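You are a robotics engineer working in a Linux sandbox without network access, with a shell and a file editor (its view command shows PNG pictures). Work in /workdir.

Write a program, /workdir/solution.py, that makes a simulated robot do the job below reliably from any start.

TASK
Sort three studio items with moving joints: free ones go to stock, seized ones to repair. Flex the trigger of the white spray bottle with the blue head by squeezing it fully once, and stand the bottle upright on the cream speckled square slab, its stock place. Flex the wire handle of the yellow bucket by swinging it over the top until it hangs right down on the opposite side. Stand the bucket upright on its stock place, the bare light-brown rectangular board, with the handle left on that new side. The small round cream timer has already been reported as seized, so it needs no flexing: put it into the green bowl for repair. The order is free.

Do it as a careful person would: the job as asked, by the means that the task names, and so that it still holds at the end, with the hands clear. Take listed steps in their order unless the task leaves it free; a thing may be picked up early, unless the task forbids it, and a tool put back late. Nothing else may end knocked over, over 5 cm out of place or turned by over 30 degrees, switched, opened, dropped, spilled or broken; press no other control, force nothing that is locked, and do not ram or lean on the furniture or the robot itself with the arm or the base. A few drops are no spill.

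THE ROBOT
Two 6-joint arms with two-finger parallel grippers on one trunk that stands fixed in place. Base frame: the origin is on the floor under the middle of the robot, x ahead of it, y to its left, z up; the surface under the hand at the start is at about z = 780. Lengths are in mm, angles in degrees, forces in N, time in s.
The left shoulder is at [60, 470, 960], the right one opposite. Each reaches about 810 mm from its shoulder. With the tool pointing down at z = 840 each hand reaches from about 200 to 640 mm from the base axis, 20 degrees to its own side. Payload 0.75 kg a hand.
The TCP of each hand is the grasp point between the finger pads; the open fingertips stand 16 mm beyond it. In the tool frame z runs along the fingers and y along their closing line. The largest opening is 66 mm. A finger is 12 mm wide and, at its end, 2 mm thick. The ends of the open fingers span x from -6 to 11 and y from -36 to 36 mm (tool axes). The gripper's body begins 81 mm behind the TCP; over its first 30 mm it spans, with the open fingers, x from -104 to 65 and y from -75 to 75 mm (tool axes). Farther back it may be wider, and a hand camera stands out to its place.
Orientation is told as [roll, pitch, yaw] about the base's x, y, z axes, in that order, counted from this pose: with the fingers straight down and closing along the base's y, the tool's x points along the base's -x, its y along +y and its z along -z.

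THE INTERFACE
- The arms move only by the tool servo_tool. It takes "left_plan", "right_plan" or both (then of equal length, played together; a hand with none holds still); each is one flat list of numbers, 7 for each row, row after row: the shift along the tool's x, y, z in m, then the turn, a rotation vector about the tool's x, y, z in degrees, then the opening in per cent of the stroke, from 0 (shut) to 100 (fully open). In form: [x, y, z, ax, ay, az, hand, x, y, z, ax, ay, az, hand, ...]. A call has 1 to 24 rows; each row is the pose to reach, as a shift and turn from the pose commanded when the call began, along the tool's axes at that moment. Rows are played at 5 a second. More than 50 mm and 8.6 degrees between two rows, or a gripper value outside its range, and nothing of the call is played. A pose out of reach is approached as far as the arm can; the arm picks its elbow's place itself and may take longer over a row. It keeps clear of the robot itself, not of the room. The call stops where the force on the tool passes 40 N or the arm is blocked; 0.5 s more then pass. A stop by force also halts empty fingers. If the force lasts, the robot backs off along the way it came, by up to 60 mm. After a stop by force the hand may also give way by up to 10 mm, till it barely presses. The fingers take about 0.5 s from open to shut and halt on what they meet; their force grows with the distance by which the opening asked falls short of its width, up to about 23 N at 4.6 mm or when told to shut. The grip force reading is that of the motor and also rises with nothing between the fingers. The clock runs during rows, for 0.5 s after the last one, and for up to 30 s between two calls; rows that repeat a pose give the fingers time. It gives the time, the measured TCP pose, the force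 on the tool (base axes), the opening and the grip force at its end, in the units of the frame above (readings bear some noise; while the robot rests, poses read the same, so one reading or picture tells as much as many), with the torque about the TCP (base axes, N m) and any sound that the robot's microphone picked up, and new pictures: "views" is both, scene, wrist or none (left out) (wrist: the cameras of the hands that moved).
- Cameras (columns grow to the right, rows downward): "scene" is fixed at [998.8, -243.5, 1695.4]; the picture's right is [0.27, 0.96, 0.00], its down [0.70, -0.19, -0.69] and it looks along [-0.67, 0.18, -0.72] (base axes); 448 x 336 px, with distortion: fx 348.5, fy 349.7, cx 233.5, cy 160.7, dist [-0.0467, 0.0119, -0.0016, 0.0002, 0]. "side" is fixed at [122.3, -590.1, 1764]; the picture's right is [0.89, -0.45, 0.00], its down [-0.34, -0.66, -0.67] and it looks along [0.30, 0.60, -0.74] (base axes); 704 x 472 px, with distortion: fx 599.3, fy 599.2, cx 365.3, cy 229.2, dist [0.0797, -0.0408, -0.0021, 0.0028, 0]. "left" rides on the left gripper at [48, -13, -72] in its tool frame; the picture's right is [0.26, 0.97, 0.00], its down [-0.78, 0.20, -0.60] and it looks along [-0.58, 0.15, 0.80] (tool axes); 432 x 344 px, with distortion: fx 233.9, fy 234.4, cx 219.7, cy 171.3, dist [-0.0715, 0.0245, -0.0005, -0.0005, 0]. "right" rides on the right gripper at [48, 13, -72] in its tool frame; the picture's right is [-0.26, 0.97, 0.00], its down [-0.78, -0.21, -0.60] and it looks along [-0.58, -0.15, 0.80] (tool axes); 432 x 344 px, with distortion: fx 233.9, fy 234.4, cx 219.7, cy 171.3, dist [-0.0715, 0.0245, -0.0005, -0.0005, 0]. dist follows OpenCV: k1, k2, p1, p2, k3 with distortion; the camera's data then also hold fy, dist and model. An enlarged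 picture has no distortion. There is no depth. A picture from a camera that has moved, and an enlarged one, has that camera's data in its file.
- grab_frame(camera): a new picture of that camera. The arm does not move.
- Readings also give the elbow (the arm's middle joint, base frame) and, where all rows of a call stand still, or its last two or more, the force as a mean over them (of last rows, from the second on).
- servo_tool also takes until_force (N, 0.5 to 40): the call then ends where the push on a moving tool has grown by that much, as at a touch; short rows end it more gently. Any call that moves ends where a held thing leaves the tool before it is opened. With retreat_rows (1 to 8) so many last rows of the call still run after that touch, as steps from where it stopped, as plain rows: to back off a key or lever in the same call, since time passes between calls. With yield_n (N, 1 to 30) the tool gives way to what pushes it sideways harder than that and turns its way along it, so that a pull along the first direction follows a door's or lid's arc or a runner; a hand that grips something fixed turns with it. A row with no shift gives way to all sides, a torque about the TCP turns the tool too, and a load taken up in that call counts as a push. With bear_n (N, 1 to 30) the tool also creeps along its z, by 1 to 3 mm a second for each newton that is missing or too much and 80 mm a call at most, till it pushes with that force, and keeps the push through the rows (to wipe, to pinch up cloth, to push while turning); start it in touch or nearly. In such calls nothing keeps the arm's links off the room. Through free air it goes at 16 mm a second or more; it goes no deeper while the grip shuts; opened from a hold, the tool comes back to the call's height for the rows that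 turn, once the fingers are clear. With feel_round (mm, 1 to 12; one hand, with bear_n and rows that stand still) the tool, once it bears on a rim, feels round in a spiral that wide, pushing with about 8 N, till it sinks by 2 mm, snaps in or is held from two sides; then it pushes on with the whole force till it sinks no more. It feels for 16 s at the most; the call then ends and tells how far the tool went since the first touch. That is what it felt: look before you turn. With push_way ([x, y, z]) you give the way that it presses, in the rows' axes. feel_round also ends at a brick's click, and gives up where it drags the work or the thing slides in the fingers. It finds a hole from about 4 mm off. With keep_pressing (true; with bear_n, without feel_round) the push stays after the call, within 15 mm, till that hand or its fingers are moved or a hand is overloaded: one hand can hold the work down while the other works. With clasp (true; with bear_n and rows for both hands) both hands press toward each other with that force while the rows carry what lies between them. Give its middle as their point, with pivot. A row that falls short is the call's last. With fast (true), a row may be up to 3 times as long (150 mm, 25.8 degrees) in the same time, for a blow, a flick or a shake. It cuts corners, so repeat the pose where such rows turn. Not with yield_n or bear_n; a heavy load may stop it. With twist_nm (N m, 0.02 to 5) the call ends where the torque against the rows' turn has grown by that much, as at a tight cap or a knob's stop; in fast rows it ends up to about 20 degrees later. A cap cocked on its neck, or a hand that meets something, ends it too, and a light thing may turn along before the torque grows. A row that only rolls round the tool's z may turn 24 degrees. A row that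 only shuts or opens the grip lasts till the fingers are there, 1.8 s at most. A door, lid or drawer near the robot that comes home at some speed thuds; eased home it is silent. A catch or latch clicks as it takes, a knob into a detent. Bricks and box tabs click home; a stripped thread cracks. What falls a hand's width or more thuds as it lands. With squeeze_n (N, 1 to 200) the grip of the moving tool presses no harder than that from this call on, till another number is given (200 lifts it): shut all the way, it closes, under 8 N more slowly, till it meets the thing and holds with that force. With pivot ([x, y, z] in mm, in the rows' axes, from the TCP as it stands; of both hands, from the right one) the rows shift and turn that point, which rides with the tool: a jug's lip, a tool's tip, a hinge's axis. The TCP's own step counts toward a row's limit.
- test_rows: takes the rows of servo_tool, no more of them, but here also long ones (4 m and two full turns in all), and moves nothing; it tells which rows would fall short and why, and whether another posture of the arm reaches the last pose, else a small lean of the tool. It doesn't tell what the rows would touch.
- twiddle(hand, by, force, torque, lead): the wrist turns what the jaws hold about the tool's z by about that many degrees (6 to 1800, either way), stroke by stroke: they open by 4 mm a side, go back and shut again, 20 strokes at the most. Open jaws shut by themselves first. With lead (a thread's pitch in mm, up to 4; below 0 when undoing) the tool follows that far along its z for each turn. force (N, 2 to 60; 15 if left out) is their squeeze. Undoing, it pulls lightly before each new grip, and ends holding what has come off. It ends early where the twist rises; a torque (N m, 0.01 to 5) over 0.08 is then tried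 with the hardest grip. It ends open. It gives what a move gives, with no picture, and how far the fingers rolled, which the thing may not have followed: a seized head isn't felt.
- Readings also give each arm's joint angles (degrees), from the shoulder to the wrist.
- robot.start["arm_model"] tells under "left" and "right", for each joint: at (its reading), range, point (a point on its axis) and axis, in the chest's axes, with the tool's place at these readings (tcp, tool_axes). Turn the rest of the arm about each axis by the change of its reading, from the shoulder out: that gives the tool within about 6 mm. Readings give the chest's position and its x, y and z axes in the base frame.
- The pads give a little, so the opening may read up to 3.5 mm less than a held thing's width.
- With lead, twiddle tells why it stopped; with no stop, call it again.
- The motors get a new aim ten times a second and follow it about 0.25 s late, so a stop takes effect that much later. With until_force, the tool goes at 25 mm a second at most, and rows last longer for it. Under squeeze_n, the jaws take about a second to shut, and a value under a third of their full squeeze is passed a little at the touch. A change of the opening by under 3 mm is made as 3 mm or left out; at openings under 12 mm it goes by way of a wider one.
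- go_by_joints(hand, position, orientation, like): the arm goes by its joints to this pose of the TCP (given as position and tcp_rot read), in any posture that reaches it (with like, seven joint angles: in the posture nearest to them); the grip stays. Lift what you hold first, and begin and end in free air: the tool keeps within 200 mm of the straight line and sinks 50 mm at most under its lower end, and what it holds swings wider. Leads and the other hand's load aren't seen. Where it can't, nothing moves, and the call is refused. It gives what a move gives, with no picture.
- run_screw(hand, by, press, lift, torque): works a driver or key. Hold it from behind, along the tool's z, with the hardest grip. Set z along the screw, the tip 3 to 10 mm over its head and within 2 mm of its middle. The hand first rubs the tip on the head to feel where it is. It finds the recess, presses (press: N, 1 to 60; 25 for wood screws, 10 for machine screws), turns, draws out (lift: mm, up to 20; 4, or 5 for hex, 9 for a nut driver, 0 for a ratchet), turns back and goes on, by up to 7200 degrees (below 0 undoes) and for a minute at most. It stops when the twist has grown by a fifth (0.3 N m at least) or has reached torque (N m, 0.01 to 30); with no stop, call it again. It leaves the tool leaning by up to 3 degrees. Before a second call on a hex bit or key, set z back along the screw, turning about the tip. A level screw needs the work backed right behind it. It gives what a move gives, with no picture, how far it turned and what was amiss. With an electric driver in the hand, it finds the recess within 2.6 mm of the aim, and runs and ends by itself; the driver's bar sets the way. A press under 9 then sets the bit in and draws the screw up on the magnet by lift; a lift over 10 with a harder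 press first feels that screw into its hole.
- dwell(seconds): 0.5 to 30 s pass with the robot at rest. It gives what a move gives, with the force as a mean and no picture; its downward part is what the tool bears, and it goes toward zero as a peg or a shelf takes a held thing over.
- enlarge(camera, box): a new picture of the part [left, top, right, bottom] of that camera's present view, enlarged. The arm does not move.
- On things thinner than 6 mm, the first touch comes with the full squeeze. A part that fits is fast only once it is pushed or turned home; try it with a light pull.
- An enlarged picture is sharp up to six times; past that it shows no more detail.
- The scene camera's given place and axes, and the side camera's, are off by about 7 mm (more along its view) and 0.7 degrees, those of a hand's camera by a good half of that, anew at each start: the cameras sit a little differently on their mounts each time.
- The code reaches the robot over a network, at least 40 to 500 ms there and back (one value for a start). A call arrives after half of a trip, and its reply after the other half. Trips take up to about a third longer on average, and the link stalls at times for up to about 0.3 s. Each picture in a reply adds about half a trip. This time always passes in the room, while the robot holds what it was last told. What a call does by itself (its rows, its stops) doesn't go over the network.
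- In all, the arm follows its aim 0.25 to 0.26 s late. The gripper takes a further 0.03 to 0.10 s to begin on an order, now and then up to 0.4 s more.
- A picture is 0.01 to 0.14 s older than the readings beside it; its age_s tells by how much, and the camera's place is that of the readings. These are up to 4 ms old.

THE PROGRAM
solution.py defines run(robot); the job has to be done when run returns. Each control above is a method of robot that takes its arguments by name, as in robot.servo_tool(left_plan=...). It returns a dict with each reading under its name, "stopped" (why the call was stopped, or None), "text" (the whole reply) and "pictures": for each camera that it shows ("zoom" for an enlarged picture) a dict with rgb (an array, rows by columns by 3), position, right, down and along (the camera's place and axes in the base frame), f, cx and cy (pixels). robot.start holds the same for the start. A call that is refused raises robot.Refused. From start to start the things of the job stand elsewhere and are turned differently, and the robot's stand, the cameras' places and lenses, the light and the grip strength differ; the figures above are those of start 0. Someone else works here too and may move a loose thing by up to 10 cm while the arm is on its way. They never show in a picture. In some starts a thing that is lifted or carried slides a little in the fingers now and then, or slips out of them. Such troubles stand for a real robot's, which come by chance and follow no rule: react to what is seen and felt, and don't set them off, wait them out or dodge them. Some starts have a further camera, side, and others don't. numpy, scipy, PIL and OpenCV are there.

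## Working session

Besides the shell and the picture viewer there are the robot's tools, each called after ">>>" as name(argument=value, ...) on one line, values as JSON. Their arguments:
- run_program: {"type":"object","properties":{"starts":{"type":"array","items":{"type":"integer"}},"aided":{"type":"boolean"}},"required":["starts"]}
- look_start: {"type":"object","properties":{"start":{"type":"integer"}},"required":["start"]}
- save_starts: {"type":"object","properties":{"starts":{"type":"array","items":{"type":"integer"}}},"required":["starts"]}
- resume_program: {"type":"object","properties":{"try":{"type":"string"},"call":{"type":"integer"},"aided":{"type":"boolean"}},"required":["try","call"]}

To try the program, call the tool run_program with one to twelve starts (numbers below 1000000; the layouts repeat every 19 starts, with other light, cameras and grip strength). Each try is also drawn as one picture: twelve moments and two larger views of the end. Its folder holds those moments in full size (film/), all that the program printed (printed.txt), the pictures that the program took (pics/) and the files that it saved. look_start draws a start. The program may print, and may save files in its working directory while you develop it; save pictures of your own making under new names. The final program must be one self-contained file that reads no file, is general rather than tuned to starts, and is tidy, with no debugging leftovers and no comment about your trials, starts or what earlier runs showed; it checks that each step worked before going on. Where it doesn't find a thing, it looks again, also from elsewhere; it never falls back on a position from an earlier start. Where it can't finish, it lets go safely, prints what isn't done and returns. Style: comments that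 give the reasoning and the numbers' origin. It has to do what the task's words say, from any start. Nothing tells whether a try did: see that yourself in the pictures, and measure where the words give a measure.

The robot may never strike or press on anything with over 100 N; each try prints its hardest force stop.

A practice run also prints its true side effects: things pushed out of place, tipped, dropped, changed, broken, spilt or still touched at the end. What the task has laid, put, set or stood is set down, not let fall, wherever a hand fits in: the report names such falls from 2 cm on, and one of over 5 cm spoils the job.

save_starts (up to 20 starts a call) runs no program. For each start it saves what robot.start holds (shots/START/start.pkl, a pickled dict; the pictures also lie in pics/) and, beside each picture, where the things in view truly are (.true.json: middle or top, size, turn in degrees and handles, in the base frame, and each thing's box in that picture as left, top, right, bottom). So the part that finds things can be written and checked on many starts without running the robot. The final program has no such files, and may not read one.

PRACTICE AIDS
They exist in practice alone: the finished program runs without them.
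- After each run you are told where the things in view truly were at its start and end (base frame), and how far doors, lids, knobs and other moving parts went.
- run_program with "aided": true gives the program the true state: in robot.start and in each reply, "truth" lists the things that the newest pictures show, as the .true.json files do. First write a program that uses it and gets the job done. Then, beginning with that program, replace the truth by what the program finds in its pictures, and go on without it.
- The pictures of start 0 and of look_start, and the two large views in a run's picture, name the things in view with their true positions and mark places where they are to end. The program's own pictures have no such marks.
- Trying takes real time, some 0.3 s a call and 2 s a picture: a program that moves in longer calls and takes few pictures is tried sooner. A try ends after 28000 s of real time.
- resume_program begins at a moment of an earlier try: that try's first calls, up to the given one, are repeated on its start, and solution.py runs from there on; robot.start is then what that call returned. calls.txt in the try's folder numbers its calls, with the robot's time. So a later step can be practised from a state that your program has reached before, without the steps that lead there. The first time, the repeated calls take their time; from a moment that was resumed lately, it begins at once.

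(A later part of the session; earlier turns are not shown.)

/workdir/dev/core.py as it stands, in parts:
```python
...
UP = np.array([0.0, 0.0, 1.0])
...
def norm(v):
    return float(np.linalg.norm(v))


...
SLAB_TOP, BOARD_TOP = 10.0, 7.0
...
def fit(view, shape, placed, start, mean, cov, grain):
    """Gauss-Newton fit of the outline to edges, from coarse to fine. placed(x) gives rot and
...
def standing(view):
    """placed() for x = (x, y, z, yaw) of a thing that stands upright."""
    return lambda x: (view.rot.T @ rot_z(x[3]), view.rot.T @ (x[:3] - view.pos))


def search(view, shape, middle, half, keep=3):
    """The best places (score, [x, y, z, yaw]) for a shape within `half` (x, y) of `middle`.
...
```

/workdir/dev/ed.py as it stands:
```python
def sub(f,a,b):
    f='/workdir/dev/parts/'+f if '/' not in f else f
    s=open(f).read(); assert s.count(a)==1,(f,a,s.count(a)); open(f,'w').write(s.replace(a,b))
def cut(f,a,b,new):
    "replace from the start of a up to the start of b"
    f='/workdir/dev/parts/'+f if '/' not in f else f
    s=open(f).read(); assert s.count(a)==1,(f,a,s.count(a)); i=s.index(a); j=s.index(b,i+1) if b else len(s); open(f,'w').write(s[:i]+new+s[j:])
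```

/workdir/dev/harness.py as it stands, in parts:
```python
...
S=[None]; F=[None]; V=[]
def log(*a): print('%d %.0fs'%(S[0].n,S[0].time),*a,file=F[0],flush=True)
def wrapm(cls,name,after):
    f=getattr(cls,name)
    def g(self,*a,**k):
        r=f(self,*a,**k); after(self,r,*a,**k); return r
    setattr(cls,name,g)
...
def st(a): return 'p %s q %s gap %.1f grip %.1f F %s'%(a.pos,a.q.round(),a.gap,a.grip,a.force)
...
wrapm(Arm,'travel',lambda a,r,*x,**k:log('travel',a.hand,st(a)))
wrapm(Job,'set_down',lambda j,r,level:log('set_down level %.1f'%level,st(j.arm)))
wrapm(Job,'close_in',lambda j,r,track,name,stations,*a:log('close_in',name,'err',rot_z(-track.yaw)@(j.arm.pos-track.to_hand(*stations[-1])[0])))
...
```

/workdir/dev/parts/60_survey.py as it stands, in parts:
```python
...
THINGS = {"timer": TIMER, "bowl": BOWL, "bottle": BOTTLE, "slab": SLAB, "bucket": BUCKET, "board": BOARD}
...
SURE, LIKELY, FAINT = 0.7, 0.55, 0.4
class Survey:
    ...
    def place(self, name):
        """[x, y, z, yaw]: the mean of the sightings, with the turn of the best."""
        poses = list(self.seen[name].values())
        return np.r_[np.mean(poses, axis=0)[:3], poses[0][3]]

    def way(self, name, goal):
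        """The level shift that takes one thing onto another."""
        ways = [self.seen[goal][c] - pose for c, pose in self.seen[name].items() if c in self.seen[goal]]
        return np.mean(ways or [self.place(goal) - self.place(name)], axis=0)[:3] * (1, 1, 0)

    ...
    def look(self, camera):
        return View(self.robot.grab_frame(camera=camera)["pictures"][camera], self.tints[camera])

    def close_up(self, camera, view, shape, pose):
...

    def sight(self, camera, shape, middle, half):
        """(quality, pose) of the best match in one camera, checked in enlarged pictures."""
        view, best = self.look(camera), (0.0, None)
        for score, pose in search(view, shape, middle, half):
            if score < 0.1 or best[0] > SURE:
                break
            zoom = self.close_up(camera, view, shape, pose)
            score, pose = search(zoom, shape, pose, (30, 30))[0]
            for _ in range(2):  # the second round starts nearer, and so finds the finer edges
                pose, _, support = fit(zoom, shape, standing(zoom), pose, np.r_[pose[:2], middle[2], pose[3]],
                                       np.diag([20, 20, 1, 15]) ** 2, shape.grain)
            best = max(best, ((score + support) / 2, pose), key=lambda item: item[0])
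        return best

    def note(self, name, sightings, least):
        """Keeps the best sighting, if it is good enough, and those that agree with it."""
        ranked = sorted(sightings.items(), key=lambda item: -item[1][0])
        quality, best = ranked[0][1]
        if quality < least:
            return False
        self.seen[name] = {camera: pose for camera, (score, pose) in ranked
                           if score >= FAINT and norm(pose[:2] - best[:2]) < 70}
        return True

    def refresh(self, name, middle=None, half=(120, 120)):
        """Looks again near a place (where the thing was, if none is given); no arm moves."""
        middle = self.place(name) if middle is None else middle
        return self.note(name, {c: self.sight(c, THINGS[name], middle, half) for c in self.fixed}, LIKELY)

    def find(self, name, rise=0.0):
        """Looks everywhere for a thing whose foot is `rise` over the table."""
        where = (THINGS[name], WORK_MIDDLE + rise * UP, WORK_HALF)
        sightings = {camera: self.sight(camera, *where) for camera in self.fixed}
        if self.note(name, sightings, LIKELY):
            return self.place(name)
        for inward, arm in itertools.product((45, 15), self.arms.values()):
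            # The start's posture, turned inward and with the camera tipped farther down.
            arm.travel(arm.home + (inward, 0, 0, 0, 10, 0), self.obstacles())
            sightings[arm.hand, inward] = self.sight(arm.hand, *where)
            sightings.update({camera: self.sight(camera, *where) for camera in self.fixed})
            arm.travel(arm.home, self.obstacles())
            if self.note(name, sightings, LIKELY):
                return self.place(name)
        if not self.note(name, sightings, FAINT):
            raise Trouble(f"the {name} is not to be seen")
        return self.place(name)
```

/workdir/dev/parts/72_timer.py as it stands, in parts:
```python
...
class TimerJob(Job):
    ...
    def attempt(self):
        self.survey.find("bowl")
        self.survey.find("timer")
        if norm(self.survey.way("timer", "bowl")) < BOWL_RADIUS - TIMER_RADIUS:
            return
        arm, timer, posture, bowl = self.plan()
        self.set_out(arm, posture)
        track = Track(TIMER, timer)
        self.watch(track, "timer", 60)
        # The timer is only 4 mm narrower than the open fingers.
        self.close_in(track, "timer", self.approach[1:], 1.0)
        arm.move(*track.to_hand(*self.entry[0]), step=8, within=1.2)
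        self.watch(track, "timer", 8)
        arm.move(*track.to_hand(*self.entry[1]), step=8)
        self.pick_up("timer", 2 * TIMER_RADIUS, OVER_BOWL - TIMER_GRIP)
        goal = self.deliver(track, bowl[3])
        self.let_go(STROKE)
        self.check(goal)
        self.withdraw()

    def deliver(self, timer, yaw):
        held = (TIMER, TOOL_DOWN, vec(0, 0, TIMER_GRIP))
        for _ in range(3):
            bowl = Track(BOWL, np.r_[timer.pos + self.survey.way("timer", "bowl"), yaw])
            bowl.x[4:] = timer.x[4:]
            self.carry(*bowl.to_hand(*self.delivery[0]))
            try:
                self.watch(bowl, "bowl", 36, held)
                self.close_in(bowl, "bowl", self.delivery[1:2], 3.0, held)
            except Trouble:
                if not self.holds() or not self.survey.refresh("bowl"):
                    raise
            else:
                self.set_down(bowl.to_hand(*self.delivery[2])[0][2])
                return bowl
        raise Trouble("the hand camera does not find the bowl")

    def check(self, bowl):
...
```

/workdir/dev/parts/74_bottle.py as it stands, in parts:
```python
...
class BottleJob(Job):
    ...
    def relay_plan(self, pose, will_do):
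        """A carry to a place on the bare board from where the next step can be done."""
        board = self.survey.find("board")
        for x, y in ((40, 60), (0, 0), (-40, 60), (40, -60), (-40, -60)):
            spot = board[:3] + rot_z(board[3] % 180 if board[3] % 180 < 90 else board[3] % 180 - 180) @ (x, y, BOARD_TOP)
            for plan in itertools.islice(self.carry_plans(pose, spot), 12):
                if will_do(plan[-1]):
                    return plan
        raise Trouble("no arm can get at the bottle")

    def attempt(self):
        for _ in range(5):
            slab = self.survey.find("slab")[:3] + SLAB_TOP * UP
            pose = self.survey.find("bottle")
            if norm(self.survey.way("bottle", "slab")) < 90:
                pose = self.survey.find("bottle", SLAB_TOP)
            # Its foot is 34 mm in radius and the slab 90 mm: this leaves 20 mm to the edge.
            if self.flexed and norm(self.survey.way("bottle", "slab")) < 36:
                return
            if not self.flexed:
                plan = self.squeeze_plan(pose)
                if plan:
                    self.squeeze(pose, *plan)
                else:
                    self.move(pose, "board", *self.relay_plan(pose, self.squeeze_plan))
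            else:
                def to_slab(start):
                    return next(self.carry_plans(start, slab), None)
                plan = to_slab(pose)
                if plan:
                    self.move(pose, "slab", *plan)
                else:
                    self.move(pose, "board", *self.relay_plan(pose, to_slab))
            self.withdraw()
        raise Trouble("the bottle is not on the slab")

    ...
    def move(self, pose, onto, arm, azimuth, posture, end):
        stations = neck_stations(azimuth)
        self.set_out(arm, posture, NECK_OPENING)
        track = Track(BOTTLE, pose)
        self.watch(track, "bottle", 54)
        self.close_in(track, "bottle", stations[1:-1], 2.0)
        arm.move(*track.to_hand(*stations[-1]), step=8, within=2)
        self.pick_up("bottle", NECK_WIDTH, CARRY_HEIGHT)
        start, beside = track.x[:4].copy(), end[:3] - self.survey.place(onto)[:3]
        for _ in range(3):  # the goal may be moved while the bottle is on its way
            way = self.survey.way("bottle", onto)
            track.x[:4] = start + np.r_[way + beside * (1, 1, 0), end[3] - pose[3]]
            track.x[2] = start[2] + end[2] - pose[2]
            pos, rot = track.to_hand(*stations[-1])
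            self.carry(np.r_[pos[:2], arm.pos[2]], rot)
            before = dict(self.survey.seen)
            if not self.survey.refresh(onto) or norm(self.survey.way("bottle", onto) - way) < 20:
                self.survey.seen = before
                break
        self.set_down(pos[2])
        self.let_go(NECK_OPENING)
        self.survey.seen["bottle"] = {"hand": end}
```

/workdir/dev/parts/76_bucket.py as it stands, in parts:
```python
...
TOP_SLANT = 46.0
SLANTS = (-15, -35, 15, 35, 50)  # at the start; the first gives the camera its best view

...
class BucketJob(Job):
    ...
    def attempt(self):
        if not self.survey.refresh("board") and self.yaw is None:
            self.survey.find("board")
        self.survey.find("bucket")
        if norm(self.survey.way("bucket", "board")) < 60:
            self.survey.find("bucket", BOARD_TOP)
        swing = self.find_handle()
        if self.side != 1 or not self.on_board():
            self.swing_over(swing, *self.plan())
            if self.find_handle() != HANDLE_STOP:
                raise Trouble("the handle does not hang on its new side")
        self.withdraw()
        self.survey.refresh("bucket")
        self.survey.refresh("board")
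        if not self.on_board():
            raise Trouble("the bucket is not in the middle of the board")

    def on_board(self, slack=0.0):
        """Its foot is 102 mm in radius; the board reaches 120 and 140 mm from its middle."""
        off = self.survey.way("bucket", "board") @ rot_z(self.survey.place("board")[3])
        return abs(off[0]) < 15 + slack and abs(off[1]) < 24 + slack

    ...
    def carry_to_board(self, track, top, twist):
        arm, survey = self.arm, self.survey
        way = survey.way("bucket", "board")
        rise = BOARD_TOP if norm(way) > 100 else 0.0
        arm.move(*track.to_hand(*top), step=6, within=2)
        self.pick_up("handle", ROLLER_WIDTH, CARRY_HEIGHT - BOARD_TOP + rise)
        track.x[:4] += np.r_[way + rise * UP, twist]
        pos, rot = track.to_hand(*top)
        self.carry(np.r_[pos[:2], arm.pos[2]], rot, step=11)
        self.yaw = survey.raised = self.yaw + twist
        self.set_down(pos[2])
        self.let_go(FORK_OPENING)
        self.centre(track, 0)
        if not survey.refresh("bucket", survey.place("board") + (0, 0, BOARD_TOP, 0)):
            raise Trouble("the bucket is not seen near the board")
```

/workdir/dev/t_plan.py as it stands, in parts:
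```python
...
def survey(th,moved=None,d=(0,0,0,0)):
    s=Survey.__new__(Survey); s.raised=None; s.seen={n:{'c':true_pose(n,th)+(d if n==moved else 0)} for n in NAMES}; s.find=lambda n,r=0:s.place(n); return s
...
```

View /workdir/dev/m.png

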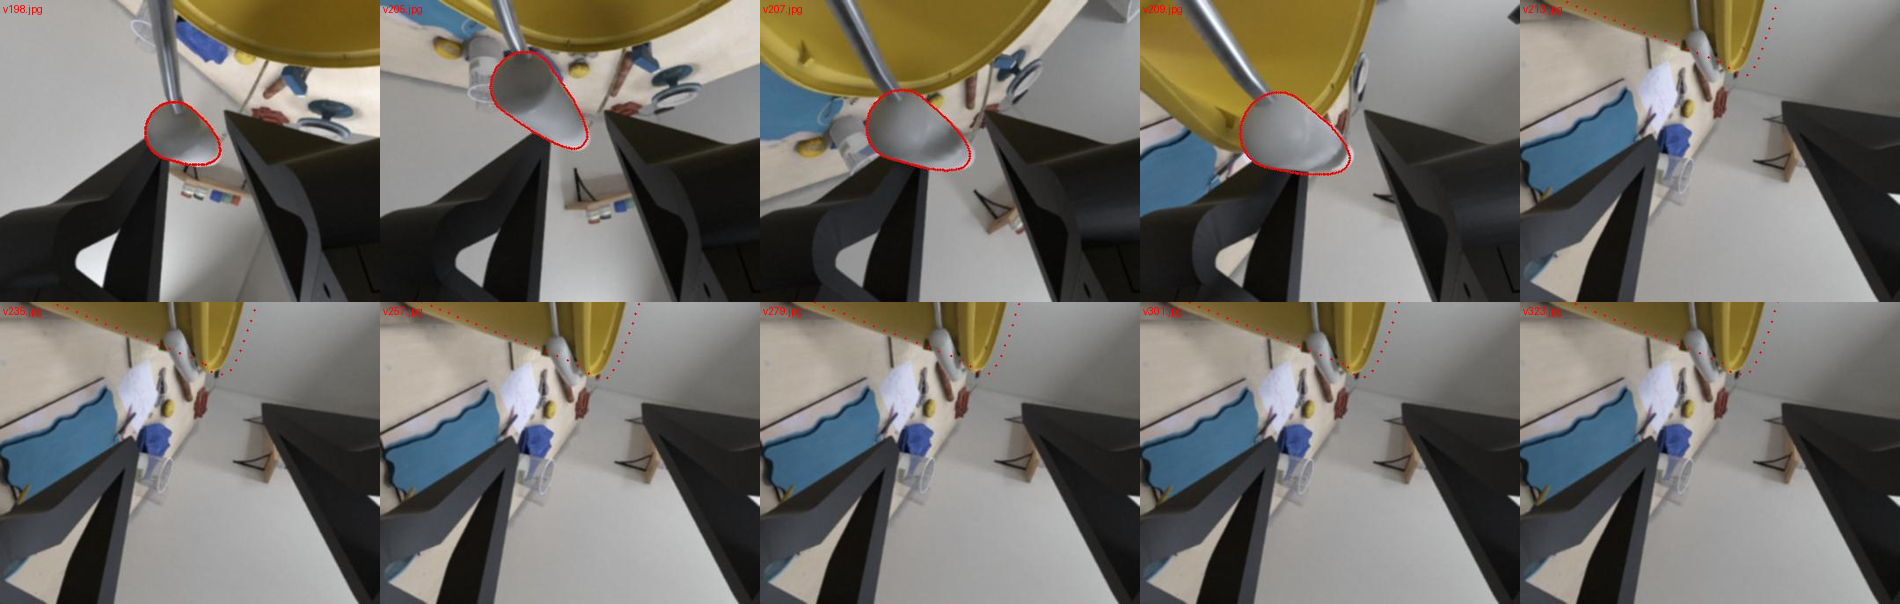

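```bash
cd /workdir/dev; python3 - <<'E'
from ed import *
f='76_bucket.py'
sub(f,'SLANTS = (-15, -35, 15, 35, 50)  # at the start; the first gives the camera its best view','SLANTS = (-15, -35, -55, 15, 35, 50)  # at the start; those below 0 give the camera its best view')
sub(f,'''        if not self.survey.refresh("board") and self.yaw is None:
            self.survey.find("board")
''','''        self.survey.confirm("board")
''')
sub(f,'''        self.survey.refresh("board")
        if not self.on_board():''','''        if not self.on_board():''')
sub(f,'''        arm, survey = self.arm, self.survey
''','''        arm, survey = self.arm, self.survey
        survey.confirm("board")
''')
f='60_survey.py'
cut(f,'    def sight(','    def note(','''    def check(self, camera, view, shape, pose, half):
        """(quality, pose) of the best match near a pose, in an enlarged picture."""
        zoom, z = self.close_up(camera, view, shape, pose), pose[2]
        score, pose = search(zoom, shape, pose, (half, half))[0]
        for _ in range(2):  # the second round starts nearer, and so finds the finer edges
            pose, _, support = fit(zoom, shape, standing(zoom), pose, np.r_[pose[:2], z, pose[3]],
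                                   np.diag([20, 20, 1, 15]) ** 2, shape.grain)
        return (score + support) / 2, pose

    def sight(self, camera, shape, middle, half):
        """(quality, pose) of the best match in one camera."""
        view, found = self.look(camera), [(0.0, None)]
        for score, pose in search(view, shape, middle, half):
            if score > 0.1 and found[-1][0] < SURE:
                found.append(self.check(camera, view, shape, pose, 30))
        return max(found, key=lambda item: item[0])

''')
cut(f,'    def refresh(','    def find(','''    def refresh(self, name, middle=None, least=LIKELY):
        """Looks again near a place (where the thing was, if none is given); no arm moves."""
        middle = self.place(name) if middle is None else middle
        return self.note(name, {c: self.sight(c, THINGS[name], middle, (130, 130)) for c in self.fixed}, least)

    def confirm(self, name):
        """Makes sure of a goal that may be partly hidden by now; such a one is measured badly,
        so its old place stands unless another fits clearly better. Returns whether it does."""
        if name not in self.seen:
            self.find(name)
            return False
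        best = 0.0
        for camera, pose in self.seen[name].items():
            if camera in self.fixed and best < LIKELY:
                quality, now = self.check(camera, self.look(camera), THINGS[name], pose, 8)
                best = max(best, quality if norm(now[:2] - pose[:2]) < 20 else 0.0)
        return best >= LIKELY or not self.refresh(name, least=max(LIKELY, best + 0.15))

''')
sub('72_timer.py','''not self.survey.refresh("bowl")''','''self.survey.confirm("bowl")''')
sub('72_timer.py','''        self.survey.find("bowl")
''','''        self.survey.confirm("bowl")
''')
f='74_bottle.py'
sub(f,'''            before = dict(self.survey.seen)
            if not self.survey.refresh(onto) or norm(self.survey.way("bottle", onto) - way) < 20:
                self.survey.seen = before
                break''','''            if self.survey.confirm(onto):
                break''')
sub(f,'''            slab = self.survey.find("slab")[:3] + SLAB_TOP * UP
''','''            self.survey.confirm("slab")
            slab = self.survey.place("slab")[:3] + SLAB_TOP * UP
''')
sub(f,'''        board = self.survey.find("board")
''','''        self.survey.confirm("board")
        board = self.survey.place("board")
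''')
h='/workdir/dev/harness.py'
sub(h,"wrapm(Job,'set_down',lambda j,r,level:log('set_down level %.1f'%level,st(j.arm)))","""def sd(j,r,level):
    log('set_down level %.1f'%level,st(j.arm))
    if S[0].th: S[0].grab_frame(camera='scene')
wrapm(Job,'set_down',sd)
wrapm(Survey,'confirm',lambda s,r,n:log('confirm',n,r))
def pk(j,r,*a):
    log('picked',a,st(j.arm))
    if S[0].th: S[0].grab_frame(camera='scene')
wrapm(Job,'pick_up',pk)""")
E
sh build.sh
```

```text
(no output)
```

>>> run_program(starts=[1,2,3,5,7,11], aided=true)

```text
start 1: the program ran to its end; ended at 314 s after 274 calls; force stops 0; side effects: none; picture: runs/020_start1/film.png
truly, at the start (base frame, mm): kitchen timer middle [324.0, 93.0, 797.0], turned -142.0 degrees; scrap bowl middle [335.0, 275.0, 806.0], turned -120.0 degrees; reclaim bucket handle middle [347.0, -390.0, 1018.0], turned to 93.0 degrees (shut 93.0, open -93.0); trigger of the water sprayer middle [570.0, -58.0, 939.0], turned to -0.0 degrees (shut 0.0, open 22.0); water sprayer middle [570.0, -87.0, 882.0], turned -90.0 degrees; kiln shelf middle [540.0, 174.0, 785.0], turned -171.0 degrees; reclaim bucket middle [480.0, -390.0, 912.0], turned -90.0 degrees; spare board middle [400.0, -130.0, 783.0], turned -90.0 degrees
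truly, at the end (base frame, mm): kitchen timer middle [336.0, 276.0, 804.0], turned -121.0 degrees; scrap bowl middle [335.0, 275.0, 806.0], turned -120.0 degrees; reclaim bucket handle middle [522.0, -177.0, 1025.0], turned to -93.0 degrees (shut 93.0, open -93.0); trigger of the water sprayer middle [542.0, 223.0, 949.0], turned to -0.0 degrees (shut 0.0, open 22.0); water sprayer middle [545.0, 193.0, 892.0], turned -84.0 degrees; kiln shelf middle [540.0, 174.0, 785.0], turned -171.0 degrees; reclaim bucket middle [402.0, -121.0, 919.0], turned -115.0 degrees; spare board middle [400.0, -130.0, 783.0], turned -90.0 degrees; dial middle [336.0, 276.0, 835.0], turned to 0.0 degrees (shut 0.0, open 355.0)
truly, parts that move: reclaim bucket handle turns from 93 (shut) to -93 (open) degrees: 93 at the start, -93 to 93 on the way, -93 at the end; trigger of the water sprayer turns from 0 (shut) to 22 (open) degrees: -0 at the start, -0 to 22 on the way, -0 at the end; dial turns from 0 (shut) to 355 (open) degrees: 0 at the start, 0 to 0 on the way, 0 at the end
done: timer into the bowl
done: spray bottle flexed and on the slab
done: bucket handle swung over and bucket on the board

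start 2: the program ran to its end; ended at 248 s after 235 calls; force stops 0; side effects: none; picture: runs/020_start2/film.png
truly, at the start (base frame, mm): kitchen timer middle [314.0, 222.0, 797.0], turned -2.0 degrees; scrap bowl middle [294.0, 439.0, 806.0], turned 96.0 degrees; reclaim bucket handle middle [297.0, -240.0, 1018.0], turned to 93.0 degrees (shut 93.0, open -93.0); trigger of the water sprayer middle [520.0, 92.0, 939.0], turned to -0.0 degrees (shut 0.0, open 22.0); water sprayer middle [520.0, 63.0, 882.0], turned -90.0 degrees; kiln shelf middle [491.0, 291.0, 785.0], turned 70.0 degrees; reclaim bucket middle [430.0, -240.0, 912.0], turned -90.0 degrees; spare board middle [350.0, 20.0, 783.0], turned -90.0 degrees; dial middle [314.0, 222.0, 828.0], turned to 0.0 degrees (shut 0.0, open 355.0); pat of clay middle [553.0, -496.0, 800.0], turned -2.0 degrees; pat of clay middle [553.0, -400.0, 800.0], turned -90.0 degrees
truly, at the end (base frame, mm): kitchen timer middle [295.0, 437.0, 804.0], turned 36.0 degrees; scrap bowl middle [294.0, 439.0, 806.0], turned 96.0 degrees; reclaim bucket handle middle [466.0, -46.0, 1025.0], turned to -93.0 degrees (shut 93.0, open -93.0); trigger of the water sprayer middle [497.0, 328.0, 949.0], turned to -0.0 degrees (shut 0.0, open 22.0); water sprayer middle [495.0, 298.0, 892.0], turned -93.0 degrees; kiln shelf middle [491.0, 291.0, 785.0], turned 70.0 degrees; reclaim bucket middle [358.0, 30.0, 919.0], turned -125.0 degrees; spare board middle [350.0, 20.0, 783.0], turned -90.0 degrees; dial middle [295.0, 437.0, 835.0], turned to 0.0 degrees (shut 0.0, open 355.0); pat of clay middle [553.0, -496.0, 800.0], turned -2.0 degrees; pat of clay middle [553.0, -400.0, 800.0], turned -90.0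 degrees
truly, parts that move: reclaim bucket handle turns from 93 (shut) to -93 (open) degrees: 93 at the start, -93 to 93 on the way, -93 at the end; trigger of the water sprayer turns from 0 (shut) to 22 (open) degrees: -0 at the start, -0 to 22 on the way, -0 at the end; dial turns from 0 (shut) to 355 (open) degrees: 0 at the start, 0 to 0 on the way, 0 at the end
timer into the bowl: the timer is not seen in the bowl; looking again
done: timer into the bowl
done: spray bottle flexed and on the slab
done: bucket handle swung over and bucket on the board

start 3: the program ran to its end; ended at 263 s after 230 calls; force stops 0; side effects: none; picture: runs/020_start3/film.png
truly, at the start (base frame, mm): kitchen timer middle [402.0, 219.0, 797.0], turned 73.0 degrees; scrap bowl middle [354.0, 460.0, 806.0], turned 117.0 degrees; reclaim bucket handle middle [347.0, -240.0, 1018.0], turned to 93.0 degrees (shut 93.0, open -93.0); trigger of the water sprayer middle [570.0, 92.0, 939.0], turned to -0.0 degrees (shut 0.0, open 22.0); water sprayer middle [570.0, 63.0, 882.0], turned -90.0 degrees; kiln shelf middle [553.0, 335.0, 785.0], turned -97.0 degrees; reclaim bucket middle [480.0, -240.0, 912.0], turned -90.0 degrees; spare board middle [400.0, 20.0, 783.0], turned -90.0 degrees; dial middle [402.0, 219.0, 828.0], turned to 0.0 degrees (shut 0.0, open 355.0)
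truly, at the end (base frame, mm): kitchen timer middle [357.0, 462.0, 804.0], turned 108.0 degrees; scrap bowl middle [354.0, 460.0, 806.0], turned 117.0 degrees; reclaim bucket handle middle [506.0, -58.0, 1025.0], turned to -93.0 degrees (shut 93.0, open -93.0); trigger of the water sprayer middle [554.0, 383.0, 949.0], turned to -0.0 degrees (shut 0.0, open 22.0); water sprayer middle [552.0, 353.0, 892.0], turned -93.0 degrees; kiln shelf middle [553.0, 335.0, 785.0], turned -97.0 degrees; reclaim bucket middle [397.0, 17.0, 919.0], turned -125.0 degrees; spare board middle [400.0, 20.0, 783.0], turned -90.0 degrees; dial middle [357.0, 462.0, 835.0], turned to 0.0 degrees (shut 0.0, open 355.0)
truly, parts that move: reclaim bucket handle turns from 93 (shut) to -93 (open) degrees: 93 at the start, -93 to 93 on the way, -93 at the end; trigger of the water sprayer turns from 0 (shut) to 22 (open) degrees: -0 at the start, -0 to 22 on the way, -0 at the end; dial turns from 0 (shut) to 355 (open) degrees: 0 at the start, 0 to 0 on the way, 0 at the end
done: timer into the bowl
done: spray bottle flexed and on the slab
done: bucket handle swung over and bucket on the board

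start 5: the program ran to its end; ended at 534 s after 668 calls; force stops 0; side effects: mister tipped; mister was dropped, not set down; picture: runs/020_start5/film.png
truly, at the start (base frame, mm): kitchen timer middle [313.0, 160.0, 797.0], turned 102.0 degrees; scrap bowl middle [373.0, 400.0, 806.0], turned 15.0 degrees; reclaim bucket handle middle [347.0, -290.0, 1018.0], turned to 93.0 degrees (shut 93.0, open -93.0); trigger of the water sprayer middle [570.0, 42.0, 939.0], turned to -0.0 degrees (shut 0.0, open 22.0); water sprayer middle [570.0, 13.0, 882.0], turned -90.0 degrees; kiln shelf middle [510.0, 220.0, 785.0], turned -90.0 degrees; reclaim bucket middle [480.0, -290.0, 912.0], turned -90.0 degrees; spare board middle [400.0, -30.0, 783.0], turned -90.0 degrees
truly, at the end (base frame, mm): kitchen timer middle [375.0, 404.0, 804.0], turned 143.0 degrees; scrap bowl middle [373.0, 400.0, 806.0], turned 15.0 degrees; reclaim bucket handle middle [506.0, -63.0, 1025.0], turned to -93.0 degrees (shut 93.0, open -93.0); trigger of the water sprayer middle [637.0, 42.0, 808.0], turned to -0.0 degrees (shut 0.0, open 22.0); water sprayer middle [594.0, -5.0, 813.0], turned -70.0 degrees; kiln shelf middle [510.0, 220.0, 785.0], turned -90.0 degrees; reclaim bucket middle [387.0, -4.0, 919.0], turned -116.0 degrees; spare board middle [399.0, -30.0, 783.0], turned -90.0 degrees; dial middle [375.0, 404.0, 835.0], turned to 0.0 degrees (shut 0.0, open 355.0)
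truly, parts that move: reclaim bucket handle turns from 93 (shut) to -93 (open) degrees: 93 at the start, -93 to 93 on the way, -93 at the end; trigger of the water sprayer turns from 0 (shut) to 22 (open) degrees: -0 at the start, -0 to 22 on the way, -0 at the end; dial turns from 0 (shut) to 355 (open) degrees: 0 at the start, 0 to 0 on the way, 0 at the end
done: timer into the bowl
spray bottle flexed and on the slab: the bottle is not to be seen; looking again
spray bottle flexed and on the slab: the bottle is not to be seen; looking again
spray bottle flexed and on the slab: the bottle is not to be seen; looking again
spray bottle flexed and on the slab: the bottle is not to be seen; looking again
spray bottle flexed and on the slab: the bottle is not to be seen; looking again
spray bottle flexed and on the slab: the bottle is not to be seen; looking again
NOT done: spray bottle flexed and on the slab
bucket handle swung over and bucket on the board: the fingers missed the handle; looking again
bucket handle swung over and bucket on the board: the fingers missed the handle; looking again
done: bucket handle swung over and bucket on the board

start 7: the program ran to its end; ended at 386 s after 299 calls; force stops 0; side effects: none; picture: runs/020_start7/film.png
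truly, at the start (base frame, mm): kitchen timer middle [390.0, 110.0, 797.0], turned -169.0 degrees; scrap bowl middle [387.0, 283.0, 806.0], turned 55.0 degrees; reclaim bucket handle middle [397.0, -340.0, 1018.0], turned to 93.0 degrees (shut 93.0, open -93.0); trigger of the water sprayer middle [624.0, -41.0, 939.0], turned to -0.0 degrees (shut 0.0, open 22.0); water sprayer middle [624.0, -70.0, 882.0], turned -90.0 degrees; kiln shelf middle [605.0, 189.0, 785.0], turned 8.0 degrees; reclaim bucket middle [530.0, -340.0, 912.0], turned -90.0 degrees; spare board middle [450.0, -80.0, 783.0], turned -90.0 degrees
truly, at the end (base frame, mm): kitchen timer middle [389.0, 286.0, 804.0], turned -151.0 degrees; scrap bowl middle [387.0, 283.0, 806.0], turned 55.0 degrees; reclaim bucket handle middle [661.0, -337.0, 1018.0], turned to -93.0 degrees (shut 93.0, open -93.0); trigger of the water sprayer middle [599.0, 236.0, 949.0], turned to -0.0 degrees (shut 0.0, open 22.0); water sprayer middle [600.0, 206.0, 892.0], turned -88.0 degrees; kiln shelf middle [605.0, 189.0, 785.0], turned 8.0 degrees; reclaim bucket middle [528.0, -342.0, 912.0], turned -88.0 degrees; spare board middle [450.0, -80.0, 783.0], turned -90.0 degrees; dial middle [389.0, 286.0, 835.0], turned to 0.0 degrees (shut 0.0, open 355.0)
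truly, parts that move: reclaim bucket handle turns from 93 (shut) to -93 (open) degrees: 93 at the start, -93 to 93 on the way, -93 at the end; trigger of the water sprayer turns from 0 (shut) to 22 (open) degrees: -0 at the start, -0 to 22 on the way, -0 at the end; dial turns from 0 (shut) to 355 (open) degrees: 0 at the start, 0 to 0.1 on the way, 0 at the end; left table drawer slides from 0 (shut) to 330 (open) mm: 0 at the start, 0 to 0 on the way, 0 at the end
done: timer into the bowl
done: spray bottle flexed and on the slab
bucket handle swung over and bucket on the board: the fingers missed the handle; looking again
bucket handle swung over and bucket on the board: the bucket's handle is not to be seen; looking again
bucket handle swung over and bucket on the board: the bucket is no longer where it was; looking again
bucket handle swung over and bucket on the board: the bucket is no longer where it was; looking again
bucket handle swung over and bucket on the board: the bucket is no longer where it was; looking again
bucket handle swung over and bucket on the board: the bucket is no longer where it was; looking again
NOT done: bucket handle swung over and bucket on the board

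start 11: the program ran to its end; ended at 494 s after 295 calls; force stops 0; side effects: scrap bowl was pushed out of place; picture: runs/020_start11/film.png
truly, at the start (base frame, mm): kitchen timer middle [267.0, 285.0, 797.0], turned -44.0 degrees; scrap bowl middle [271.0, 427.0, 806.0], turned 3.0 degrees; reclaim bucket handle middle [297.0, -190.0, 1018.0], turned to 93.0 degrees (shut 93.0, open -93.0); trigger of the water sprayer middle [520.0, 142.0, 939.0], turned to -0.0 degrees (shut 0.0, open 22.0); water sprayer middle [520.0, 113.0, 882.0], turned -90.0 degrees; kiln shelf middle [479.0, 397.0, 785.0], turned 160.0 degrees; reclaim bucket middle [430.0, -190.0, 912.0], turned -90.0 degrees; spare board middle [350.0, 70.0, 783.0], turned -90.0 degrees; dial middle [267.0, 285.0, 828.0], turned to 0.0 degrees (shut 0.0, open 355.0); pat of clay middle [553.0, -446.0, 800.0], turned -2.0 degrees
truly, at the end (base frame, mm): kitchen timer middle [271.0, 280.0, 804.0], turned -46.0 degrees; scrap bowl middle [271.0, 284.0, 806.0], turned -19.0 degrees; reclaim bucket handle middle [297.0, -190.0, 1018.0], turned to 93.0 degrees (shut 93.0, open -93.0); trigger of the water sprayer middle [461.0, 432.0, 949.0], turned to -0.0 degrees (shut 0.0, open 22.0); water sprayer middle [470.0, 404.0, 892.0], turned -72.0 degrees; kiln shelf middle [479.0, 397.0, 785.0], turned 160.0 degrees; reclaim bucket middle [430.0, -190.0, 912.0], turned -90.0 degrees; spare board middle [350.0, 70.0, 783.0], turned -90.0 degrees; dial middle [271.0, 280.0, 835.0], turned to 0.1 degrees (shut 0.0, open 355.0); pat of clay middle [553.0, -446.0, 800.0], turned -2.0 degrees
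truly, parts that move: reclaim bucket handle turns from 93 (shut) to -93 (open) degrees: 93 at the start, 93 to 93 on the way, 93 at the end; trigger of the water sprayer turns from 0 (shut) to 22 (open) degrees: -0 at the start, -0 to 22 on the way, -0 at the end; dial turns from 0 (shut) to 355 (open) degrees: 0 at the start, 0 to 0.8 on the way, 0.1 at the end; desk fan vanes turns from 0 (shut) to 180 (open) degrees: 0 at the start, 0 to 0 on the way, 0 at the end
timer into the bowl: the load came to rest too high; looking again
the load came to rest too high
done: timer into the bowl
done: spray bottle flexed and on the slab
bucket handle swung over and bucket on the board: the bucket is no longer where it was; looking again
bucket handle swung over and bucket on the board: the bucket's handle is not to be seen; looking again
bucket handle swung over and bucket on the board: the bucket's handle is not to be seen; looking again
bucket handle swung over and bucket on the board: the bucket's handle is not to be seen; looking again
bucket handle swung over and bucket on the board: the bucket's handle is not to be seen; looking again
bucket handle swung over and bucket on the board: the bucket's handle is not to be seen; looking again
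NOT done: bucket handle swung over and bucket on the board
```

```bash
cd /workdir; ls; ls dev dev/parts runs | head -150; wc -l dev/parts/*.py; cat solution.py
```

```text
dev
pics
runs
shots
solution.py
start0
dev:
__pycache__
build.sh
cam.py
col.py
col2.py
core.py
dv.py
ed.py
harness.py
joint.py
kin.py
lab.py
lda.py
m.png
m1.png
m2.png
m_bucket.py
m_fing.py
m_fing2.py
m_timer.py
meas.py
mont.py
p_bucket.py
parts
probe.py
summ.py
sysid.py
t_eye.py
t_plan.py
t_play.py
t_search.py
t_zoom.py
v_board.py
v_fing.py
v_maps.py
v_raw.py

dev/parts:
10_geom.py
20_shapes.py
30_vision.py
40_track.py
50_arm.py
60_survey.py
70_job.py
72_timer.py
74_bottle.py
76_bucket.py
90_run.py

runs:
002_start4
003_start0
004_start3
004_start7
005_start0
005_start24
006_start0
007_start0
008_start0
009_start0
010_start0
011_start0
012_start0
013_start0
014_start0
015_start0
016_start0
017_start100
017_start101
017_start102
017_start103
017_start104
017_start105
017_start106
017_start107
017_start108
017_start109
017_start110
017_start111
018_start0
019_start0
020_start1
020_start11
020_start2
020_start3
020_start5
020_start7
   98 dev/parts/10_geom.py
   96 dev/parts/20_shapes.py
  258 dev/parts/30_vision.py
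   93 dev/parts/40_track.py
  174 dev/parts/50_arm.py
  121 dev/parts/60_survey.py
  118 dev/parts/70_job.py
   87 dev/parts/72_timer.py
  134 dev/parts/74_bottle.py
  226 dev/parts/76_bucket.py
   31 dev/parts/90_run.py
 1436 total
import sys; sys.path.insert(0,'/workdir/dev')
from harness import run
```

```bash
cd /workdir/dev; cat parts/10_geom.py parts/20_shapes.py
```

```text
import itertools

import cv2
import numpy as np
from scipy.spatial.transform import Rotation

# ----------------------------------------------------------------------------------------
# Geometry and kinematics (mm, degrees, base frame)
# ----------------------------------------------------------------------------------------

UP = np.array([0.0, 0.0, 1.0])
TOOL_DOWN = np.diag([-1.0, 1.0, -1.0])  # tool axes at roll = pitch = yaw = 0
TABLE_Z = 780.0

# From robot.start["arm_model"]: link lengths, the upper arm's built-in slant and the ranges
# of the six joints that move. The left arm's yaw and roll joints count the other way round.
SHOULDER = {"left": np.array([60.0, 470.0, 960.0]), "right": np.array([60.0, -470.0, 960.0])}
SENSE = {"left": -1.0, "right": 1.0}
UPPER_ARM, FOREARM, WRIST_TO_TCP, SLANT = 305.9, 300.0, 199.8, 11.25
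JOINT_MIN = np.array([-175.0, -104.0, 2.0, -175.0, -105.0, -175.0])
JOINT_MAX = np.array([175.0, 70.0, 178.0, 175.0, 126.0, 175.0])


def vec(*values):
    return np.array(values, float)


def norm(v):
    return float(np.linalg.norm(v))


def wrap(angle):
    return (angle + 180.0) % 360.0 - 180.0


def heading(v):
    return float(np.degrees(np.arctan2(v[1], v[0])))


def rot_y(angle):
    c, s = np.cos(np.radians(angle)), np.sin(np.radians(angle))
    return np.array([[c, 0, s], [0, 1, 0], [-s, 0, c]])


def rot_z(angle):
    c, s = np.cos(np.radians(angle)), np.sin(np.radians(angle))
    return np.array([[c, -s, 0], [s, c, 0], [0, 0, 1]])


def turn(rotvec):
    return cv2.Rodrigues(np.radians(np.asarray(rotvec, float)))[0]


def rotvec_of(rot):
    return Rotation.from_matrix(rot).as_rotvec(degrees=True)


def aim(azimuth, dip, roll=0.0):
    """Tool axes with the fingers pointing along `azimuth`, `dip` below the level. With no
    roll the fingers close sideways and the hand camera is underneath."""
    return rot_z(azimuth) @ rot_y(dip - 90.0) @ TOOL_DOWN @ rot_z(roll)


def forward(hand, q):
    """TCP, tool axes, elbow and wrist for six joint angles."""
    s = SENSE[hand]
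    yaw = rot_z(s * q[0])
    elbow = SHOULDER[hand] + (yaw @ rot_y(q[1] + SLANT))[:, 2] * UPPER_ARM
    fore = yaw @ rot_y(q[1] + q[2])
    wrist = elbow + fore[:, 2] * FOREARM
    rot = fore @ rot_z(s * q[3]) @ rot_y(q[4]) @ rot_z(s * q[5])
    return wrist + rot[:, 2] * WRIST_TO_TCP, rot, elbow, wrist


def inverse(hand, pos, rot, spare=0.0):
    """The elbow-up joint angles (two wrist postures at most) that reach a pose, with
    `spare` degrees left to every joint's stop and to the straight elbow."""
    s = SENSE[hand]
    w = pos - rot[:, 2] * WRIST_TO_TCP - SHOULDER[hand]
    cos_bend = (w @ w - UPPER_ARM**2 - FOREARM**2) / (2 * UPPER_ARM * FOREARM)
    if abs(cos_bend) >= np.cos(np.radians(3 * spare)):
        return []
    bend = np.arccos(cos_bend)
    lean = np.arctan2(np.hypot(w[0], w[1]), w[2]) - np.arctan2(
        FOREARM * np.sin(bend), UPPER_ARM + FOREARM * cos_bend)
    lean, bend = np.degrees([lean, bend])
    m = (rot_z(heading(w)) @ rot_y(lean + bend)).T @ rot
    found = []
    for k in (1.0, -1.0):
        roll, pitch, spin = np.degrees([np.arctan2(k * m[1, 2], k * m[0, 2]),
                                        k * np.arccos(np.clip(m[2, 2], -1, 1)),
                                        np.arctan2(k * m[2, 1], -k * m[2, 0])])
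        q = vec(s * heading(w), lean - SLANT, bend + SLANT, s * roll, pitch, s * spin)
        if np.all(q >= JOINT_MIN + spare) and np.all(q <= JOINT_MAX - spare):
            found.append(q)
    return found


# ----------------------------------------------------------------------------------------
# Shapes of the things, measured by fitting outlines to enlarged pictures. Each has its
# origin under its middle; the bottle's nozzle and the handle's swing are along its x.
# ----------------------------------------------------------------------------------------


def lathe(*profile, sides=48):
    """Corners of a turned body, from (radius, height) pairs."""
    a = np.arange(sides) * 2 * np.pi / sides
    return np.concatenate([np.stack([r * np.cos(a), r * np.sin(a), 0 * a + z], 1)
                           for r, z in profile])


def block(low, high, bevel):
    """Corners of a box with rounded edges."""
    ways = np.array([d for d in itertools.product((-1.0, 0.0, 1.0), repeat=3) if any(d)])
    ways /= np.linalg.norm(ways, axis=1)[:, None]
    corners = np.array(list(itertools.product(*zip(vec(*low) + bevel, vec(*high) - bevel))))
    return (corners[:, None] + bevel * ways).reshape(-1, 3)


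def rod(start, end, radius):
    """Corners of a round rod that lies in the x-z plane."""
    d = vec(*end) - vec(*start)
    body = lathe((radius, 0), (radius, norm(d)), sides=16)
    return body @ rot_y(np.degrees(np.arctan2(d[0], d[2]))).T + start


def sheet(half_x, half_y, z):
    return np.array([(i * half_x, j * half_y, z) for i in (-1, 1) for j in (-1, 1)], float)


class Shape:
    """Convex parts, each with the name of its colour ("plain": any edge will do).
    grain: the step in mm at which it is searched for. period: the turn after which it looks
    the same (0 for round things). core: points that show the first part's colour."""

    def __init__(self, parts, grain, period=0, core=()):
        self.parts, self.grain, self.period = parts, grain, period
        self.core = np.array(core, float)


TIMER_RADIUS, TIMER_HEIGHT = 31.0, 59.5
TIMER = Shape([("cream", lathe((31, 46), (31, 51.7), (29.5, 54.7), (26, TIMER_HEIGHT))),
               ("plain", lathe((28, 0), (31, 3), (31, 48)))],
              grain=5, core=lathe((0, 59), (18, 59), sides=6))

BOWL_RADIUS, BOWL_HEIGHT, BOWL_FLOOR = 65.0, 50.5, 7.0
BOWL = Shape([("green", lathe((30, 0), (50, 14), (58.8, 28), (64.6, BOWL_HEIGHT)))],
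             grain=8, core=lathe((20, 45), (45, 45), sides=6))

SLAB_TOP, BOARD_TOP = 10.0, 7.0
SLAB = Shape([("cream", sheet(90, 90, SLAB_TOP))], grain=8, period=90,
             core=lathe((30, SLAB_TOP), (70, SLAB_TOP), sides=8))
BOARD = Shape([("brown", sheet(120, 140, BOARD_TOP))], grain=8, period=180,
              core=lathe((30, BOARD_TOP), (65, BOARD_TOP), (100, BOARD_TOP), sides=12))

TRIGGER_PIVOT, TRIGGER_STROKE = vec(38, 0, 186), 22.0
HEAD = [("blue", block((-27.4, -10.3, 183), (50.0, 10.3, 204), 3)),
        ("blue", block((-15.6, -9.6, 167.7), (11.7, 9.6, 187), 2)),
        ("blue", lathe((15.7, 153.5), (15.7, 167.7), sides=24))]
FLASK = [("plain", block((46, -7.8, 186.7), (59.8, 7.8, 202.3), 1.5)),
         ("plain", lathe((13.9, 130.5), (13.9, 155), sides=24)),
         ("plain", lathe((30, 0), (34, 5), (34, 94), (31, 102), (14.9, 130.5), sides=32))]
TRIGGER = [rod((37.7, 0, 186), (39.9, 0, 160.8), 4.85), rod((39.9, 0, 160.8), (49.9, 0, 138.5), 4.85)]
BOTTLE = Shape(HEAD + FLASK + [("plain", part) for part in TRIGGER], grain=4, period=360,
               core=[(x, 0, 194) for x in (-18, 0, 20, 40)])

BUCKET_RADIUS, BUCKET_HEIGHT = 138.6, 265.0
HINGE_HEIGHT, HANDLE_RADIUS, HANDLE_STOP = 245.0, 146.3, 93.0
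PAIL = [("yellow", lathe((100.5, 0), (103.8, 4), (133.1, 255), sides=96)),
        ("yellow", lathe((BUCKET_RADIUS, 248), (BUCKET_RADIUS, 263), (137, BUCKET_HEIGHT), sides=96))]
BUCKET = Shape(PAIL, grain=14, core=lathe((40, 250), (100, 250), sides=8))
BARREL = lathe(*[(r, s * y) for r, y in ((4.6, 44.7), (8.9, 40.7), (10.3, 15)) for s in (-1, 1)],
               sides=20)[:, [0, 2, 1]]
ROLLER = Shape([("white", BARREL)], grain=3, period=180, core=[(0, y, 0) for y in (-30, 0, 30)])


def roller_at(swing):
    """Middle of the handle's white roller; swing is 0 straight up and positive toward +x."""
    return vec(0, 0, HINGE_HEIGHT) + rot_y(swing)[:, 2] * HANDLE_RADIUS


def bucket_with_handle(swing):
    return Shape([("white", BARREL + roller_at(swing))] + PAIL, grain=5, period=360,
                 core=ROLLER.core + roller_at(swing))


def finger_shape(gap):
    """Both fingers, in the tool frame, as far back as the hand camera sees them."""
    tip = list(itertools.product((-0.6, 8.9), (0.0, 2.85), (16.0,)))
    root = list(itertools.product((-24.2, 22.7), (6.4, 29.8), (-50.0,)))
    return Shape([("dark", (np.array(tip + root) + vec(0, gap / 2, 0)) * vec(1, side, 1))
                  for side in (-1, 1)], grain=1.5, core=[(4, s * (gap / 2 + 3), 5) for s in (-1, 1)])
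```

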